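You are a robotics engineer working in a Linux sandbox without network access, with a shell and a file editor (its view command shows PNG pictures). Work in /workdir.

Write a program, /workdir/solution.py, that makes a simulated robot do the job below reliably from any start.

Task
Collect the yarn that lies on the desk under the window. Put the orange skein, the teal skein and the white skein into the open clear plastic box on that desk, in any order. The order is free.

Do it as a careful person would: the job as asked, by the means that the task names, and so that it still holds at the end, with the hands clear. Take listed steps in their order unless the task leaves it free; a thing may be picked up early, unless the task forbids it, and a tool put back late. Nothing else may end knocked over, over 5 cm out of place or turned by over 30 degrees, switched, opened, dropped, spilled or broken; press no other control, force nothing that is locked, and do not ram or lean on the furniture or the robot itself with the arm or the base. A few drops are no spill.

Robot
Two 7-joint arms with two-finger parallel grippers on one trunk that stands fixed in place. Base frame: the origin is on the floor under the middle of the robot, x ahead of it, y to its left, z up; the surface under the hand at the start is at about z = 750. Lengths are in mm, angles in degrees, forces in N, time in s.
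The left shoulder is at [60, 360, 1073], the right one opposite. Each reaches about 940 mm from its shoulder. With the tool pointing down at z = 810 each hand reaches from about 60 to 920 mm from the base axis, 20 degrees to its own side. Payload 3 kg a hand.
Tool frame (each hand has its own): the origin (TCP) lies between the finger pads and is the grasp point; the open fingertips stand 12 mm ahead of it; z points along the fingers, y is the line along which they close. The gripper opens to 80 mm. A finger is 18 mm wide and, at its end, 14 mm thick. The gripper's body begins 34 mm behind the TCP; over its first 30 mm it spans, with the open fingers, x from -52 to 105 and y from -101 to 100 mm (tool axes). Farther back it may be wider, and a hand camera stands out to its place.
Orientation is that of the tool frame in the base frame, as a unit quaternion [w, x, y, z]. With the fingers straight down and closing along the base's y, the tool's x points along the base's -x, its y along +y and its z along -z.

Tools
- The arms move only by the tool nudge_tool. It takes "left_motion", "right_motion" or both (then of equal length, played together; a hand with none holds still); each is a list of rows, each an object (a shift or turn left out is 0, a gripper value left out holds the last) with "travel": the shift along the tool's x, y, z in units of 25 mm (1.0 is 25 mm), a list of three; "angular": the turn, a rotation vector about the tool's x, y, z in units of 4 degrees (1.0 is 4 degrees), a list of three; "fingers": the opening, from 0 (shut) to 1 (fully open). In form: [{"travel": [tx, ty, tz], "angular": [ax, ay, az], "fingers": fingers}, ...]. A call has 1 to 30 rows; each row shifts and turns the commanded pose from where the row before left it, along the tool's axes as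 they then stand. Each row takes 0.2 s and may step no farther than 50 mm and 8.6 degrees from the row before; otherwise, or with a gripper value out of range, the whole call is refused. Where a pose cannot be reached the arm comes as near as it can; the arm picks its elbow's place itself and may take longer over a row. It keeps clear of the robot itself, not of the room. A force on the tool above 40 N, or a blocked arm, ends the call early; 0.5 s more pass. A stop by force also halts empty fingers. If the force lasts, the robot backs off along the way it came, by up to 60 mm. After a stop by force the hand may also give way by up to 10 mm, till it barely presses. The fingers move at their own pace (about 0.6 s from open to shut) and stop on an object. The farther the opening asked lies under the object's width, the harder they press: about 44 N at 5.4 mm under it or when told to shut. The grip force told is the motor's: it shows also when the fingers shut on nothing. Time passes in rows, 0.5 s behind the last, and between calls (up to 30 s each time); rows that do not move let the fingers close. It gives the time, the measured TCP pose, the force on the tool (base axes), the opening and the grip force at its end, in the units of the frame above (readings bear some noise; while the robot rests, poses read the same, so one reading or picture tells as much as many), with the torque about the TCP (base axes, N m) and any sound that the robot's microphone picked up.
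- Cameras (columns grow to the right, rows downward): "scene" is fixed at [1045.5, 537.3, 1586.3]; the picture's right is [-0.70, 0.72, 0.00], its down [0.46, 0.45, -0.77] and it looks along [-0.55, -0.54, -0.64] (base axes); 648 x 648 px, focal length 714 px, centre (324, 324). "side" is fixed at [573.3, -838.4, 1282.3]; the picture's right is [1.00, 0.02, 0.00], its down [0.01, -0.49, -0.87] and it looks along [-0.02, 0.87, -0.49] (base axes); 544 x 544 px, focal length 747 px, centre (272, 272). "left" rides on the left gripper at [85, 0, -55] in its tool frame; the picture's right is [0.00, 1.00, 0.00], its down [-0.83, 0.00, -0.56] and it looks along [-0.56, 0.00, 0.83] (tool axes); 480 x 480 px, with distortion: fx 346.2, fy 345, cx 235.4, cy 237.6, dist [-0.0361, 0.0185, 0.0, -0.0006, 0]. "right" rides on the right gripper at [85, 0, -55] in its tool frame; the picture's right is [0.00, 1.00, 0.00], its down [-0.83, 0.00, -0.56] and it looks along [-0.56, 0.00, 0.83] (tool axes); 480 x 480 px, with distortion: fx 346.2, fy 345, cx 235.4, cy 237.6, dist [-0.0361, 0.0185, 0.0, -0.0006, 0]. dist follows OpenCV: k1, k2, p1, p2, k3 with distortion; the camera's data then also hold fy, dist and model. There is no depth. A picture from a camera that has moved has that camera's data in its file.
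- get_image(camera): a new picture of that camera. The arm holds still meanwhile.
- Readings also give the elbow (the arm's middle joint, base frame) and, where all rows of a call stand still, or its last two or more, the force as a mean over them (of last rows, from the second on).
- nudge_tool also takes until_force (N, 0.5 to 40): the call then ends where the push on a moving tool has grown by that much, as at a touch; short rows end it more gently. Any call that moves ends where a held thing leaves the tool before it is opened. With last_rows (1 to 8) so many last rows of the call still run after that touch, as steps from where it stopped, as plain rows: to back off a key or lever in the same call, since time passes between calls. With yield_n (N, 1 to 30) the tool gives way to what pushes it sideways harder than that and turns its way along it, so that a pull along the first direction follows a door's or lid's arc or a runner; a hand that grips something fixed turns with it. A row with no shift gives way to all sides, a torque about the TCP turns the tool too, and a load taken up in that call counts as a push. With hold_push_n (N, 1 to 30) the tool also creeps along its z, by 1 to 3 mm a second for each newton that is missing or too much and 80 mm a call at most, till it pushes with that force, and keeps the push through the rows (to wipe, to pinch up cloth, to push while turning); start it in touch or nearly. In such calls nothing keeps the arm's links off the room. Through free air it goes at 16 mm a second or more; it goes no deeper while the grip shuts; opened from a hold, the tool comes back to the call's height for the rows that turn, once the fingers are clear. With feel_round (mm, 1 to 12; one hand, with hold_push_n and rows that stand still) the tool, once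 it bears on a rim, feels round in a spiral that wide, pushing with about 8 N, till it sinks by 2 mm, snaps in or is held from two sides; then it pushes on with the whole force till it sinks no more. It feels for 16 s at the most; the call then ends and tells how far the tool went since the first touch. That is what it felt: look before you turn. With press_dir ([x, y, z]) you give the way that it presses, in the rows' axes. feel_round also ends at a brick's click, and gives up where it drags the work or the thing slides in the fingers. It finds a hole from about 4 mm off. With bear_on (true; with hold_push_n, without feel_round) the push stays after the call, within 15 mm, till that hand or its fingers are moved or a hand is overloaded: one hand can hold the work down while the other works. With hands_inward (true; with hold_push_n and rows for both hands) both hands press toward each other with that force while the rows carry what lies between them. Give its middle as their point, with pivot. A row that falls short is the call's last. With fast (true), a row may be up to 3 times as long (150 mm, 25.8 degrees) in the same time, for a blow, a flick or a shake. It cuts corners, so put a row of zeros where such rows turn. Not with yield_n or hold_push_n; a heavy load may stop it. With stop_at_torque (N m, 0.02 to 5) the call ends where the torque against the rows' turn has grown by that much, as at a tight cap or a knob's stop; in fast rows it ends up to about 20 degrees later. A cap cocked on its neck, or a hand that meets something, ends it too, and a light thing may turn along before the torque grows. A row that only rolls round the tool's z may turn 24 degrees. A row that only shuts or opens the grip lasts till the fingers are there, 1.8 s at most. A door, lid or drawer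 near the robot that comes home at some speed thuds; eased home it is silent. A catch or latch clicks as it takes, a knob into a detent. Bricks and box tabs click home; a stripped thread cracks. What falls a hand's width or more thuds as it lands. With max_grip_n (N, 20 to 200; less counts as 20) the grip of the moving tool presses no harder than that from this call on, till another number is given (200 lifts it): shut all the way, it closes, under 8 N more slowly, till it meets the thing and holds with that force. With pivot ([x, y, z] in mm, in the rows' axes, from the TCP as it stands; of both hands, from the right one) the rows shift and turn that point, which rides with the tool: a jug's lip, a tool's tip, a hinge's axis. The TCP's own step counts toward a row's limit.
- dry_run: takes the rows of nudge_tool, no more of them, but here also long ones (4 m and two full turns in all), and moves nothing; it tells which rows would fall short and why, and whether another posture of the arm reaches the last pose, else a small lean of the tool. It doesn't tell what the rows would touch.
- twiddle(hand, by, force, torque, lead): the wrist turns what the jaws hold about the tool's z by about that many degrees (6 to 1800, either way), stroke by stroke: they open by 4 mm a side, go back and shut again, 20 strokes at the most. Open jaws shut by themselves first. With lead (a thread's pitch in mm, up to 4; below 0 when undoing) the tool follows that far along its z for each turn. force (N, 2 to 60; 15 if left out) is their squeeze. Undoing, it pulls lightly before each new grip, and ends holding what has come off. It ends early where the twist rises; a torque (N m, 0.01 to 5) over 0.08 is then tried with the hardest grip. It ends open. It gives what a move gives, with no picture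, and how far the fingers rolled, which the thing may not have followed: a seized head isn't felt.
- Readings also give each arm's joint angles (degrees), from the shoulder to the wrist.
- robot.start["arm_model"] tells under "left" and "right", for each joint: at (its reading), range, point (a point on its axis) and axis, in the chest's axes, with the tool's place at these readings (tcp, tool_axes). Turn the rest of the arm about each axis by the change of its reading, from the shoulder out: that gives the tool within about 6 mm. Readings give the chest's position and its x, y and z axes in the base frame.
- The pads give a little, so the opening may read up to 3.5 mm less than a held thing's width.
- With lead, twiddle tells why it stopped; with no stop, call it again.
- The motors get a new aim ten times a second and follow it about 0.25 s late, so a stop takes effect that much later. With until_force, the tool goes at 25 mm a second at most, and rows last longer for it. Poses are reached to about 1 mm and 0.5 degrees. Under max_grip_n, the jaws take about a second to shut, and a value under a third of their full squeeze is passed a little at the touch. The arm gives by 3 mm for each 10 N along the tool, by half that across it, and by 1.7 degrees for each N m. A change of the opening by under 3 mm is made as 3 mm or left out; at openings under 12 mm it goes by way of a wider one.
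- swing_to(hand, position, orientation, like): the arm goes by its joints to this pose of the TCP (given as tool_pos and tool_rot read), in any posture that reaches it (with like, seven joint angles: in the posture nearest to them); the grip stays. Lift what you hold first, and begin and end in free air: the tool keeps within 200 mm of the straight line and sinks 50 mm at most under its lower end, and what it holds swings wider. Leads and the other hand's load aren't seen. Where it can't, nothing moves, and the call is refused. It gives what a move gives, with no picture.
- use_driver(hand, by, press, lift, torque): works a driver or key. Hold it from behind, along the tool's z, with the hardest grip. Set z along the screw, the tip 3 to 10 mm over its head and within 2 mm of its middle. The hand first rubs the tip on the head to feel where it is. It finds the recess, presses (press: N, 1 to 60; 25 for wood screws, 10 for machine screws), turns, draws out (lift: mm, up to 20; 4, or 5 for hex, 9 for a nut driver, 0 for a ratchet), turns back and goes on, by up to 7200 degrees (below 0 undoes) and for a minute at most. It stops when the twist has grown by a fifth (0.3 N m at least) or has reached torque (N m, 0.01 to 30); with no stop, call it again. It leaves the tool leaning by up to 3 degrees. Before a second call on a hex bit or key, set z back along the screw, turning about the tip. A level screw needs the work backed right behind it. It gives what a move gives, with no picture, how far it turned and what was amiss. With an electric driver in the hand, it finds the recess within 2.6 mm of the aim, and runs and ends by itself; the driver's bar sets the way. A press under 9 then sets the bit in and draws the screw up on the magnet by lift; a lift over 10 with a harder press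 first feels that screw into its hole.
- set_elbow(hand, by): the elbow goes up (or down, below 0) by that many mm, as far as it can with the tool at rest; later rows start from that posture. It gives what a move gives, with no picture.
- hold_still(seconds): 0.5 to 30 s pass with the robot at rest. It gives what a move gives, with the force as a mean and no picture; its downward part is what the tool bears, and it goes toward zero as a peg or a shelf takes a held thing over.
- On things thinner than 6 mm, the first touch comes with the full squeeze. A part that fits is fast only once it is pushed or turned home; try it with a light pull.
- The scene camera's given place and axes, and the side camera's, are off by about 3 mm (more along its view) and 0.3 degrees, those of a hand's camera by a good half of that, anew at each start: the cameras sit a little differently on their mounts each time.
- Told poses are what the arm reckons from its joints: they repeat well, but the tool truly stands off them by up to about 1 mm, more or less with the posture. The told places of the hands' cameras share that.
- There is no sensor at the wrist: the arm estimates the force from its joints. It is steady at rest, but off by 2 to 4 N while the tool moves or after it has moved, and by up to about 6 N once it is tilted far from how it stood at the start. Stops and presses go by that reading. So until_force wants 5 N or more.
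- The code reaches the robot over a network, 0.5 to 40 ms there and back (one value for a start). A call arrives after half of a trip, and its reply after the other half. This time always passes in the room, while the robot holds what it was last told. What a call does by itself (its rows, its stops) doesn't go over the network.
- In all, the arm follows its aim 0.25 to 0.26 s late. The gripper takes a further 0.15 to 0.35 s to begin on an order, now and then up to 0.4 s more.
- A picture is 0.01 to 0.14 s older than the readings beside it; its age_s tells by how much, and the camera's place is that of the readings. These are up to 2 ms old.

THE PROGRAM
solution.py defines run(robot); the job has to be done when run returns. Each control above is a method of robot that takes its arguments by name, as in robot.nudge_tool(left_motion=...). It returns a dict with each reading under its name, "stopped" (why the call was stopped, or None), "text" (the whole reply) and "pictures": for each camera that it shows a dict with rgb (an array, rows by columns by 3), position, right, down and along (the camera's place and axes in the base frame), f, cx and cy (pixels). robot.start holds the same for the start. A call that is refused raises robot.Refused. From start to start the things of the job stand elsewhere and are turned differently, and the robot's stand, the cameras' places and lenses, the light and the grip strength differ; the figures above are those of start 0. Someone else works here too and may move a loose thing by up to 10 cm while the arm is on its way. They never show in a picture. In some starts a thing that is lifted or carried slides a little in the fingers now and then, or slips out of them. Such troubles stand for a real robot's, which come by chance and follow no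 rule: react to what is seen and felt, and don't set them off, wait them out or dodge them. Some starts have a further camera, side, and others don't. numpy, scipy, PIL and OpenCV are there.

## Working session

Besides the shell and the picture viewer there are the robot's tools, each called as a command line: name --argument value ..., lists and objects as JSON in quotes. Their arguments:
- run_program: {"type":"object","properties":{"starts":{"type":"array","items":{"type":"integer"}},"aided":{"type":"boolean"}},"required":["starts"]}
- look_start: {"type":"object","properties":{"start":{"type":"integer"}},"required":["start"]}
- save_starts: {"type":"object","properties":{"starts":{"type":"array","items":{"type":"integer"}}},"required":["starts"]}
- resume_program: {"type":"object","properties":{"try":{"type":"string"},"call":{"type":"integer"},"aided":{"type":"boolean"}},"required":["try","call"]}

Start 0 reads:
time: 0.0
left_tool_pos: [502.7, 159.0, 1199.6]
left_tool_rot: [0.0, 0.0, 1.0, 0.0]
left_wrist_force: [0.0, 0.0, 0.0]
left_torque: [0.0, 0.0, 0.0]
left_gripper_width: 80.1
left_gripper_force: 0.0
left_joint angles: [14.6, -13.8, 8.7, 114.8, 2.1, 78.9, 22.7]
left_elbow: [60.0, 347.0, 1398.9]
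right_tool_pos: [576.0, -281.0, 1168.4]
right_tool_rot: [0.0, 0.0, 1.0, 0.0]
right_wrist_force: [0.0, 0.0, 0.0]
right_torque: [0.0, 0.0, 0.0]
right_gripper_width: 80.1
right_gripper_force: 0.0
right_joint angles: [3.4, -7.3, 5.0, 112.5, 0.6, 74.8, 8.2]
right_elbow: [100.8, -350.0, 1396.8]
chest position: [0.1, -0.1, 1073.0]
chest axes: [[1.0, 0.0, 0.0], [0.0, 1.0, 0.0], [0.0, 0.0, 1.0]]
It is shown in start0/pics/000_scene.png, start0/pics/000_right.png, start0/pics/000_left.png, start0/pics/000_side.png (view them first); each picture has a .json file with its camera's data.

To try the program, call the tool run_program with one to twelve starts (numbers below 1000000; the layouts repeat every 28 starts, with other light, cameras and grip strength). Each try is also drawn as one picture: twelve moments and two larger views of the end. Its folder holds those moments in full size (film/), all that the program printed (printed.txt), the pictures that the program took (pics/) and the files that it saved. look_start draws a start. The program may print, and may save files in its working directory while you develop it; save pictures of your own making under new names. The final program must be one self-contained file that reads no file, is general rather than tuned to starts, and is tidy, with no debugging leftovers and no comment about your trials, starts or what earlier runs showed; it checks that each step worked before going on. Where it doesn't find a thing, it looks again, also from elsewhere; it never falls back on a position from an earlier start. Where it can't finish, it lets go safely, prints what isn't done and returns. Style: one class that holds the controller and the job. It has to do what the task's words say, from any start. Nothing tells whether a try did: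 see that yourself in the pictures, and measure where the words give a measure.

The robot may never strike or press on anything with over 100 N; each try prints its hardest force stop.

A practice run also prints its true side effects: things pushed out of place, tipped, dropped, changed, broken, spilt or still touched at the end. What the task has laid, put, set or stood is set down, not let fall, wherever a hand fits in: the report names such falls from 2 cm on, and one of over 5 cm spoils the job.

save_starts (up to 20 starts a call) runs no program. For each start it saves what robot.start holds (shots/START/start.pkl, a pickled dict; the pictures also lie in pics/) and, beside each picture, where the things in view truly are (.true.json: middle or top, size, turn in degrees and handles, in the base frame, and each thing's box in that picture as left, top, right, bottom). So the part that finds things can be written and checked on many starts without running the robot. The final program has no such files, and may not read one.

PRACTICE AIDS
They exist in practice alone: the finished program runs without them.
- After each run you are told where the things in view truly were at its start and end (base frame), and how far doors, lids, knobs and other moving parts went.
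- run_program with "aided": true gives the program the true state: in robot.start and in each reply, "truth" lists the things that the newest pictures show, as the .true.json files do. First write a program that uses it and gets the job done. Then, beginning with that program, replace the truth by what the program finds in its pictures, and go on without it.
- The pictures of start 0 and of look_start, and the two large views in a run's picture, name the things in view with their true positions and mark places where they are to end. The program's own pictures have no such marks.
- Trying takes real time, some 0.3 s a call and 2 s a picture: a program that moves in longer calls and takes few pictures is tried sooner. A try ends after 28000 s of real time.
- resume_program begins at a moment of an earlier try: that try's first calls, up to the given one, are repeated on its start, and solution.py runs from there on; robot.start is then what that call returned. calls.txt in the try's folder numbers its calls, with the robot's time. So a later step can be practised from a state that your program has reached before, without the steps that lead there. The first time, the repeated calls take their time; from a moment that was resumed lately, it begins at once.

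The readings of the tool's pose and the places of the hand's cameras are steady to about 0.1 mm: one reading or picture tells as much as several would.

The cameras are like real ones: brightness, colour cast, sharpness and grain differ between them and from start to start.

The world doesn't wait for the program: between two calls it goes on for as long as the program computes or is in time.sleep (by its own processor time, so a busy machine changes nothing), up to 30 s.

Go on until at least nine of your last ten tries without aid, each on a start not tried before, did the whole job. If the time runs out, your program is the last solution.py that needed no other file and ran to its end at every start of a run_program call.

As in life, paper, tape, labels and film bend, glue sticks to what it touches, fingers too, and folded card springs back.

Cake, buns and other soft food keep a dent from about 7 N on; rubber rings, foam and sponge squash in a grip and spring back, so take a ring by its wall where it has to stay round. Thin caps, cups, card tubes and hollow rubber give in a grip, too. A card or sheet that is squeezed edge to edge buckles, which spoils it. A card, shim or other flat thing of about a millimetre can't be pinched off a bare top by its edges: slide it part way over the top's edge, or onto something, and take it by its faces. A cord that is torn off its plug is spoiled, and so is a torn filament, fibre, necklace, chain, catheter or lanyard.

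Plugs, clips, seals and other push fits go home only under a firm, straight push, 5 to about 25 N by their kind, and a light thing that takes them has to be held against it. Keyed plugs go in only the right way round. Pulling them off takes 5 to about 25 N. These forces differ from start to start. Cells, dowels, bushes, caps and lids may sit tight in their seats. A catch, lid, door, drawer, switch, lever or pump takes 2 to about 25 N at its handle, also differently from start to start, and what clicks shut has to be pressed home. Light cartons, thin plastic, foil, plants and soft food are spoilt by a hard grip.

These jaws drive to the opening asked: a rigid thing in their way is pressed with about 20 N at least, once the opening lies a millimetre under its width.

```bash
cd /workdir; ls -laR . | head -50; cat start0/pics/*.json; nproc; python3 -c "import cv2, scipy, numpy; print(cv2.__version__, scipy.__version__, numpy.__version__)"
```

```text
.:
total 16
drwxr-xr-x  4 agent agent 4096 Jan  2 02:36 .
drwxr-xr-x 22 root  root  4096 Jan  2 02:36 ..
drwxr-xr-x  2 agent agent 4096 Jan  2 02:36 pics
drwxr-xr-x  3 agent agent 4096 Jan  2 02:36 start0

./pics:
total 8
drwxr-xr-x 2 agent agent 4096 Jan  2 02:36 .
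drwxr-xr-x 4 agent agent 4096 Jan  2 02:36 ..

./start0:
total 12
drwxr-xr-x 3 agent agent 4096 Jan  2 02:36 .
drwxr-xr-x 4 agent agent 4096 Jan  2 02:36 ..
drwxr-xr-x 2 agent agent 4096 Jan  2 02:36 pics

./start0/pics:
total 1648
drwxr-xr-x 2 agent agent   4096 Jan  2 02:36 .
drwxr-xr-x 3 agent agent   4096 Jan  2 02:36 ..
-rw-r--r-- 1 agent agent    269 Jan  1  1970 000_left.json
-rw-r--r-- 1 agent agent 298330 Jan  1  1970 000_left.png
-rw-r--r-- 1 agent agent    271 Jan  1  1970 000_right.json
-rw-r--r-- 1 agent agent 335415 Jan  1  1970 000_right.png
-rw-r--r-- 1 agent agent    196 Jan  1  1970 000_scene.json
-rw-r--r-- 1 agent agent 618717 Jan  1  1970 000_scene.png
-rw-r--r-- 1 agent agent    195 Jan  1  1970 000_side.json
-rw-r--r-- 1 agent agent 401709 Jan  1  1970 000_side.png
{"position": [417.9, 159.8, 1254.1], "right": [-0.0002, 1.0, -0.0007], "down": [0.827, 0.0005, 0.5623], "along": [0.5623, -0.0005, -0.827], "f": 346.2, "cx": 235.4, "cy": 237.6, "fy": 345.0, "dist": [-0.0361, 0.0185, 0.0, -0.0006, 0], "model": "radial", "age_s": 0.108}{"position": [492.3, -281.7, 1223.3], "right": [-0.001, 1.0, -0.0011], "down": [0.8273, 0.0014, 0.5617], "along": [0.5617, -0.0004, -0.8273], "f": 346.2, "cx": 235.4, "cy": 237.6, "fy": 345.0, "dist": [-0.0361, 0.0185, 0.0, -0.0006, 0], "model": "radial", "age_s": 0.087}{"position": [1045.5, 537.3, 1586.3], "right": [-0.699, 0.7151, 0.0], "down": [0.4564, 0.4461, -0.7699], "along": [-0.5505, -0.5381, -0.6382], "f": 714.4, "cx": 324.0, "cy": 324.0, "age_s": 0.109}{"position": [573.3, -838.4, 1282.3], "right": [0.9997, 0.0231, 0.0], "down": [0.0113, -0.4876, -0.873], "along": [-0.0201, 0.8727, -0.4878], "f": 747.3, "cx": 272.0, "cy": 272.0, "age_s": 0.097}2
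4.12.0 1.16.1 2.3.5
```

View /workdir/start0/pics/000_scene.png

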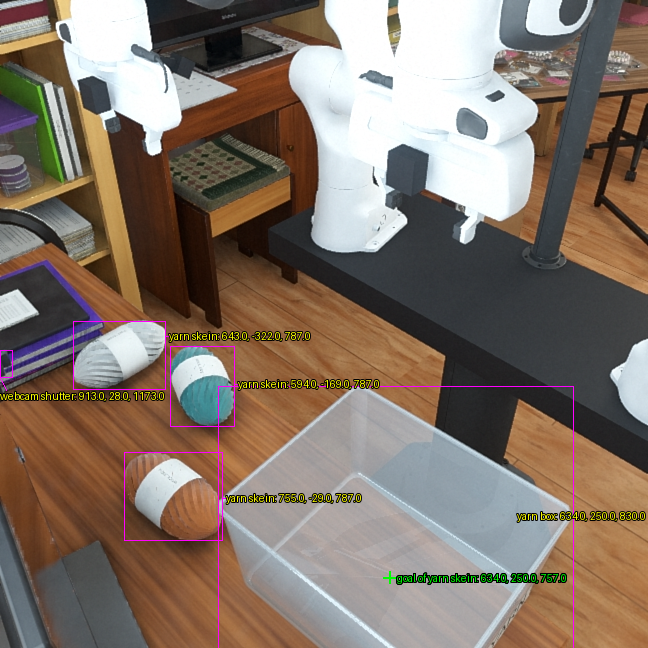

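View /workdir/start0/pics/000_right.png

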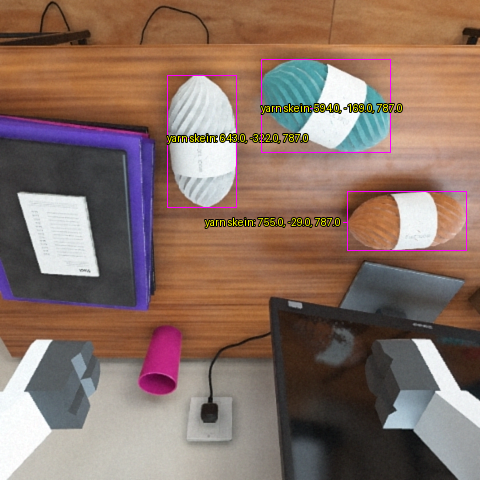

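View /workdir/start0/pics/000_left.png

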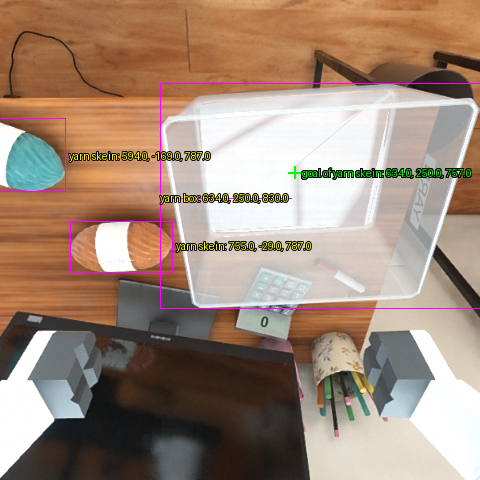

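View /workdir/start0/pics/000_side.png

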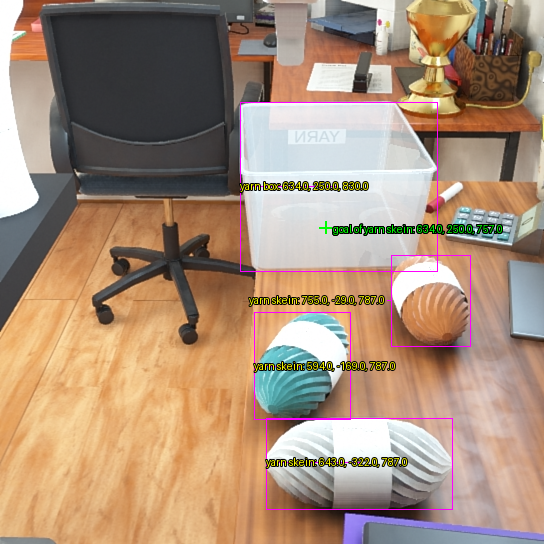

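save_starts --starts '[0,1,2,3,4,5,6,7,8,9,10,11,12,13,14,15,16,17,18,19]'

```text
shots/0: start.pkl, pics/000_scene.true.json, pics/000_right.true.json, pics/000_left.true.json, pics/000_side.true.json
shots/1: start.pkl, pics/000_scene.true.json, pics/000_right.true.json, pics/000_left.true.json, pics/000_side.true.json
shots/2: start.pkl, pics/000_scene.true.json, pics/000_right.true.json, pics/000_left.true.json, pics/000_side.true.json
shots/3: start.pkl, pics/000_scene.true.json, pics/000_right.true.json, pics/000_left.true.json, pics/000_side.true.json
shots/4: start.pkl, pics/000_scene.true.json, pics/000_right.true.json, pics/000_left.true.json, pics/000_side.true.json
shots/5: start.pkl, pics/000_scene.true.json, pics/000_right.true.json, pics/000_left.true.json, pics/000_side.true.json
shots/6: start.pkl, pics/000_scene.true.json, pics/000_right.true.json, pics/000_left.true.json, pics/000_side.true.json
shots/7: start.pkl, pics/000_scene.true.json, pics/000_right.true.json, pics/000_left.true.json, pics/000_side.true.json
shots/8: start.pkl, pics/000_scene.true.json, pics/000_right.true.json, pics/000_left.true.json, pics/000_side.true.json
shots/9: start.pkl, pics/000_scene.true.json, pics/000_right.true.json, pics/000_left.true.json, pics/000_side.true.json
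shots/10: start.pkl, pics/000_scene.true.json, pics/000_right.true.json, pics/000_left.true.json, pics/000_side.true.json
shots/11: start.pkl, pics/000_scene.true.json, pics/000_right.true.json, pics/000_left.true.json, pics/000_side.true.json
shots/12: start.pkl, pics/000_scene.true.json, pics/000_right.true.json, pics/000_left.true.json, pics/000_side.true.json
shots/13: start.pkl, pics/000_scene.true.json, pics/000_right.true.json, pics/000_left.true.json, pics/000_side.true.json
shots/14: start.pkl, pics/000_scene.true.json, pics/000_right.true.json, pics/000_left.true.json, pics/000_side.true.json
shots/15: start.pkl, pics/000_scene.true.json, pics/000_right.true.json, pics/000_left.true.json, pics/000_side.true.json
shots/16: start.pkl, pics/000_scene.true.json, pics/000_right.true.json, pics/000_left.true.json, pics/000_side.true.json
shots/17: start.pkl, pics/000_scene.true.json, pics/000_right.true.json, pics/000_left.true.json, pics/000_side.true.json
shots/18: start.pkl, pics/000_scene.true.json, pics/000_right.true.json, pics/000_left.true.json, pics/000_side.true.json
shots/19: start.pkl, pics/000_scene.true.json, pics/000_right.true.json, pics/000_left.true.json, pics/000_side.true.json
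```

```bash
cd /workdir; ls shots/0 shots/0/pics; cat shots/0/pics/*.true.json; python3 -c "
import pickle
d=pickle.load(open('shots/0/start.pkl','rb'))
for k,v in d.items():
    if k=='pictures':
        for c,p in v.items(): print(c,{a:(b if a!='rgb' else b.shape) for a,b in p.items()})
    else: print(k,':',v)
"
```

```text
shots/0:
pics
start.pkl

shots/0/pics:
000_left.json
000_left.png
000_left.true.json
000_right.json
000_right.png
000_right.true.json
000_scene.json
000_scene.png
000_scene.true.json
000_side.json
000_side.png
000_side.true.json
{"time_s": 0.0, "things": [{"name": "yarn skein", "centre": [643.0, -322.0, 787.0], "size": [160.0, 72.0, 75.0], "yaw": -180.0, "tilt": 0, "foot_top_z": [750.0, 825.0]}, {"name": "yarn box", "centre": [634.0, 250.0, 830.0], "size": [248.0, 298.0, 160.0], "yaw": -176.0, "tilt": 0, "foot_top_z": [750.0, 910.0], "box": [160, 83, 480, 308]}, {"name": "yarn skein", "centre": [755.0, -29.0, 787.0], "size": [160.0, 72.0, 75.0], "yaw": -85.0, "tilt": 0, "foot_top_z": [750.0, 825.0], "box": [70, 221, 172, 272]}, {"name": "yarn skein", "centre": [594.0, -169.0, 787.0], "size": [160.0, 72.0, 75.0], "yaw": 68.0, "tilt": 0, "foot_top_z": [750.0, 825.0], "box": [-12, 118, 65, 191]}, {"name": "webcam shutter", "centre": [913.0, 28.0, 1173.0], "handles": [[909.0, 29.0, 1173.0]], "moves": "slides", "axis": [-0.22, -0.97, 0.0], "now": 0.0, "shut_open": [0.0, 22.0]}]}{"time_s": 0.0, "things": [{"name": "yarn skein", "centre": [643.0, -322.0, 787.0], "size": [160.0, 72.0, 75.0], "yaw": -180.0, "tilt": 0, "foot_top_z": [750.0, 825.0], "box": [167, 75, 236, 207]}, {"name": "yarn box", "centre": [634.0, 250.0, 830.0], "size": [248.0, 298.0, 160.0], "yaw": -176.0, "tilt": 0, "foot_top_z": [750.0, 910.0]}, {"name": "yarn skein", "centre": [755.0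, -29.0, 787.0], "size": [160.0, 72.0, 75.0], "yaw": -85.0, "tilt": 0, "foot_top_z": [750.0, 825.0], "box": [347, 191, 466, 250]}, {"name": "yarn skein", "centre": [594.0, -169.0, 787.0], "size": [160.0, 72.0, 75.0], "yaw": 68.0, "tilt": 0, "foot_top_z": [750.0, 825.0], "box": [261, 59, 390, 152]}, {"name": "webcam shutter", "centre": [913.0, 28.0, 1173.0], "handles": [[909.0, 29.0, 1173.0]], "moves": "slides", "axis": [-0.22, -0.97, 0.0], "now": 0.0, "shut_open": [0.0, 22.0]}]}{"time_s": 0.0, "things": [{"name": "yarn skein", "centre": [643.0, -322.0, 787.0], "size": [160.0, 72.0, 75.0], "yaw": -180.0, "tilt": 0, "foot_top_z": [750.0, 825.0], "box": [73, 321, 165, 389]}, {"name": "yarn box", "centre": [634.0, 250.0, 830.0], "size": [248.0, 298.0, 160.0], "yaw": -176.0, "tilt": 0, "foot_top_z": [750.0, 910.0], "box": [218, 386, 573, 648]}, {"name": "yarn skein", "centre": [755.0, -29.0, 787.0], "size": [160.0, 72.0, 75.0], "yaw": -85.0, "tilt": 0, "foot_top_z": [750.0, 825.0], "box": [124, 452, 222, 540]}, {"name": "yarn skein", "centre": [594.0, -169.0, 787.0], "size": [160.0, 72.0, 75.0], "yaw": 68.0, "tilt": 0, "foot_top_z": [750.0, 825.0], "box": [170, 346, 234, 426]}, {"name": "webcam shutter", "centre": [913.0, 28.0, 1173.0], "handles": [[909.0, 29.0, 1173.0]], "moves": "slides", "axis": [-0.22, -0.97, 0.0], "now": 0.0, "shut_open": [0.0, 22.0], "box": [0, 350, 12, 377]}]}{"time_s": 0.0, "things": [{"name": "yarn skein", "centre": [643.0, -322.0, 787.0], "size": [160.0, 72.0, 75.0], "yaw": -180.0, "tilt": 0, "foot_top_z": [750.0, 825.0], "box": [266, 418, 452, 509]}, {"name": "yarn box", "centre": [634.0, 250.0, 830.0], "size": [248.0, 298.0, 160.0], "yaw": -176.0, "tilt": 0, "foot_top_z": [750.0, 910.0], "box": [240, 102, 437, 271]}, {"name": "yarn skein", "centre":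 [755.0, -29.0, 787.0], "size": [160.0, 72.0, 75.0], "yaw": -85.0, "tilt": 0, "foot_top_z": [750.0, 825.0], "box": [391, 255, 470, 346]}, {"name": "yarn skein", "centre": [594.0, -169.0, 787.0], "size": [160.0, 72.0, 75.0], "yaw": 68.0, "tilt": 0, "foot_top_z": [750.0, 825.0], "box": [254, 312, 350, 419]}, {"name": "webcam shutter", "centre": [913.0, 28.0, 1173.0], "handles": [[909.0, 29.0, 1173.0]], "moves": "slides", "axis": [-0.22, -0.97, 0.0], "now": 0.0, "shut_open": [0.0, 22.0]}]}stopped : None
text : time: 0.0
left_tool_pos: [502.7, 159.0, 1199.6]
left_tool_rot: [0.0, 0.0, 1.0, 0.0]
left_wrist_force: [0.0, 0.0, 0.0]
left_torque: [0.0, 0.0, 0.0]
left_gripper_width: 80.1
left_gripper_force: 0.0
left_joint angles: [14.6, -13.8, 8.7, 114.8, 2.1, 78.9, 22.7]
left_elbow: [60.0, 347.0, 1398.9]
right_tool_pos: [576.0, -281.0, 1168.4]
right_tool_rot: [0.0, 0.0, 1.0, 0.0]
right_wrist_force: [0.0, 0.0, 0.0]
right_torque: [0.0, 0.0, 0.0]
right_gripper_width: 80.1
right_gripper_force: 0.0
right_joint angles: [3.4, -7.3, 5.0, 112.5, 0.6, 74.8, 8.2]
right_elbow: [100.8, -350.0, 1396.8]
chest position: [0.1, -0.1, 1073.0]
chest axes: [[1.0, 0.0, 0.0], [0.0, 1.0, 0.0], [0.0, 0.0, 1.0]]
time : 0.0
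left_tool_pos : [502.7, 159.0, 1199.6]
left_tool_rot : [0.0, 0.0, 1.0, 0.0]
left_wrist_force : [0.0, 0.0, 0.0]
left_torque : [0.0, 0.0, 0.0]
left_gripper_width : 80.1
left_gripper_force : 0.0
left_joint angles : [14.6, -13.8, 8.7, 114.8, 2.1, 78.9, 22.7]
left_elbow : [60.0, 347.0, 1398.9]
right_tool_pos : [576.0, -281.0, 1168.4]
right_tool_rot : [0.0, 0.0, 1.0, 0.0]
right_wrist_force : [0.0, 0.0, 0.0]
right_torque : [0.0, 0.0, 0.0]
right_gripper_width : 80.1
right_gripper_force : 0.0
right_joint angles : [3.4, -7.3, 5.0, 112.5, 0.6, 74.8, 8.2]
right_elbow : [100.8, -350.0, 1396.8]
chest position : [0.1, -0.1, 1073.0]
chest axes : [[1.0, 0.0, 0.0], [0.0, 1.0, 0.0], [0.0, 0.0, 1.0]]
scene {'position': array([1045.5,  537.3, 1586.3]), 'right': array([-0.699 ,  0.7151,  0.    ]), 'down': array([ 0.4564,  0.4461, -0.7699]), 'along': array([-0.5505, -0.5381, -0.6382]), 'f': 714.4, 'cx': 324.0, 'cy': 324.0, 'age_s': 0.109, 'rgb': (648, 648, 3)}
right {'position': array([ 492.3, -281.7, 1223.3]), 'right': array([-0.001 ,  1.    , -0.0011]), 'down': array([0.8273, 0.0014, 0.5617]), 'along': array([ 5.617e-01, -4.000e-04, -8.273e-01]), 'f': 346.2, 'cx': 235.4, 'cy': 237.6, 'fy': 345.0, 'dist': array([-0.0361,  0.0185,  0.    , -0.0006,  0.    ]), 'model': 'radial', 'age_s': 0.087, 'rgb': (480, 480, 3)}
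left {'position': array([ 417.9,  159.8, 1254.1]), 'right': array([-2.e-04,  1.e+00, -7.e-04]), 'down': array([8.270e-01, 5.000e-04, 5.623e-01]), 'along': array([ 5.623e-01, -5.000e-04, -8.270e-01]), 'f': 346.2, 'cx': 235.4, 'cy': 237.6, 'fy': 345.0, 'dist': array([-0.0361,  0.0185,  0.    , -0.0006,  0.    ]), 'model': 'radial', 'age_s': 0.108, 'rgb': (480, 480, 3)}
side {'position': array([ 573.3, -838.4, 1282.3]), 'right': array([0.9997, 0.0231, 0.    ]), 'down': array([ 0.0113, -0.4876, -0.873 ]), 'along': array([-0.0201,  0.8727, -0.4878]), 'f': 747.3, 'cx': 272.0, 'cy': 272.0, 'age_s': 0.097, 'rgb': (544, 544, 3)}
arm_model : {'left': {'at': [14.59, -13.84, 8.74, 114.75, 2.11, 78.93, 22.66], 'range': [[-164.0, 164.0], [-99.0, 99.0], [-164.0, 164.0], [6.0, 174.0], [-164.0, 164.0], [-33.0, 179.0], [-209.0, 119.0]], 'point': [[60.0, 360.0, 0.0], [60.0, 360.0, 0.0], [-13.2, 379.0, 306.8], [60.3, 347.0, 326.3], [421.5, 192.8, 333.6], [421.5, 192.8, 333.6], [502.7, 158.9, 226.6]], 'axis': [[0.0, 0.0, -1.0], [0.2519, 0.9678, 0.0], [0.2315, -0.0603, -0.971], [0.3918, 0.9194, 0.0364], [-0.9056, 0.3783, 0.1918], [0.3855, 0.9227, 0.0002], [-0.0003, -0.0001, 1.0]], 'slides': [False, False, False, False, False, False, False], 'tcp': [502.7, 158.9, 126.6], 'tool_axes': [[-1.0, 0.0003, -0.0003], [0.0003, 1.0, 0.0001], [0.0003, 0.0001, -1.0]]}, 'right': {'at': [3.36, -7.3, 5.04, 112.53, 0.64, 74.77, 8.16], 'range': [[-164.0, 164.0], [-99.0, 99.0], [-164.0, 164.0], [6.0, 174.0], [-164.0, 164.0], [-33.0, 179.0], [-209.0, 119.0]], 'point': [[60.0, -360.0, 0.0], [60.0, -360.0, 0.0], [19.9, -362.4, 313.4], [100.9, -350.3, 323.9], [488.9, -293.6, 302.4], [488.9, -293.6, 302.4], [576.0, -281.1, 195.4]], 'axis': [[0.0, 0.0, 1.0], [-0.0586, 0.9983, 0.0], [-0.1268, -0.0074, 0.9919], [-0.1453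, 0.9893, -0.0112], [0.9549, 0.1373, -0.2631], [-0.1424, 0.9898, -0.0004], [-0.0004, -0.0004, -1.0]], 'slides': [False, False, False, False, False, False, False], 'tcp': [575.9, -281.1, 95.4], 'tool_axes': [[-1.0, -0.0005, 0.0004], [-0.0005, 1.0, -0.0004], [-0.0004, -0.0004, -1.0]]}}
```

save_starts --starts '[20,21,22,23,24,25,26,27,28,29,30,31,32,33,34,35,36,37,38,39]'

```text
shots/20: start.pkl, pics/000_scene.true.json, pics/000_right.true.json, pics/000_left.true.json, pics/000_side.true.json
shots/21: start.pkl, pics/000_scene.true.json, pics/000_right.true.json, pics/000_left.true.json, pics/000_side.true.json
shots/22: start.pkl, pics/000_scene.true.json, pics/000_right.true.json, pics/000_left.true.json, pics/000_side.true.json
shots/23: start.pkl, pics/000_scene.true.json, pics/000_right.true.json, pics/000_left.true.json, pics/000_side.true.json
shots/24: start.pkl, pics/000_scene.true.json, pics/000_right.true.json, pics/000_left.true.json, pics/000_side.true.json
shots/25: start.pkl, pics/000_scene.true.json, pics/000_right.true.json, pics/000_left.true.json, pics/000_side.true.json
shots/26: start.pkl, pics/000_scene.true.json, pics/000_right.true.json, pics/000_left.true.json, pics/000_side.true.json
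shots/27: start.pkl, pics/000_scene.true.json, pics/000_right.true.json, pics/000_left.true.json, pics/000_side.true.json
shots/28: start.pkl, pics/000_scene.true.json, pics/000_right.true.json, pics/000_left.true.json, pics/000_side.true.json
shots/29: start.pkl, pics/000_scene.true.json, pics/000_right.true.json, pics/000_left.true.json, pics/000_side.true.json
shots/30: start.pkl, pics/000_scene.true.json, pics/000_right.true.json, pics/000_left.true.json, pics/000_side.true.json
shots/31: start.pkl, pics/000_scene.true.json, pics/000_right.true.json, pics/000_left.true.json, pics/000_side.true.json
shots/32: start.pkl, pics/000_scene.true.json, pics/000_right.true.json, pics/000_left.true.json, pics/000_side.true.json
shots/33: start.pkl, pics/000_scene.true.json, pics/000_right.true.json, pics/000_left.true.json, pics/000_side.true.json
shots/34: start.pkl, pics/000_scene.true.json, pics/000_right.true.json, pics/000_left.true.json, pics/000_side.true.json
shots/35: start.pkl, pics/000_scene.true.json, pics/000_right.true.json, pics/000_left.true.json, pics/000_side.true.json
shots/36: start.pkl, pics/000_scene.true.json, pics/000_right.true.json, pics/000_left.true.json, pics/000_side.true.json
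shots/37: start.pkl, pics/000_scene.true.json, pics/000_right.true.json, pics/000_left.true.json, pics/000_side.true.json
shots/38: start.pkl, pics/000_scene.true.json, pics/000_right.true.json, pics/000_left.true.json, pics/000_side.true.json
shots/39: start.pkl, pics/000_scene.true.json, pics/000_right.true.json, pics/000_left.true.json, pics/000_side.true.json
```

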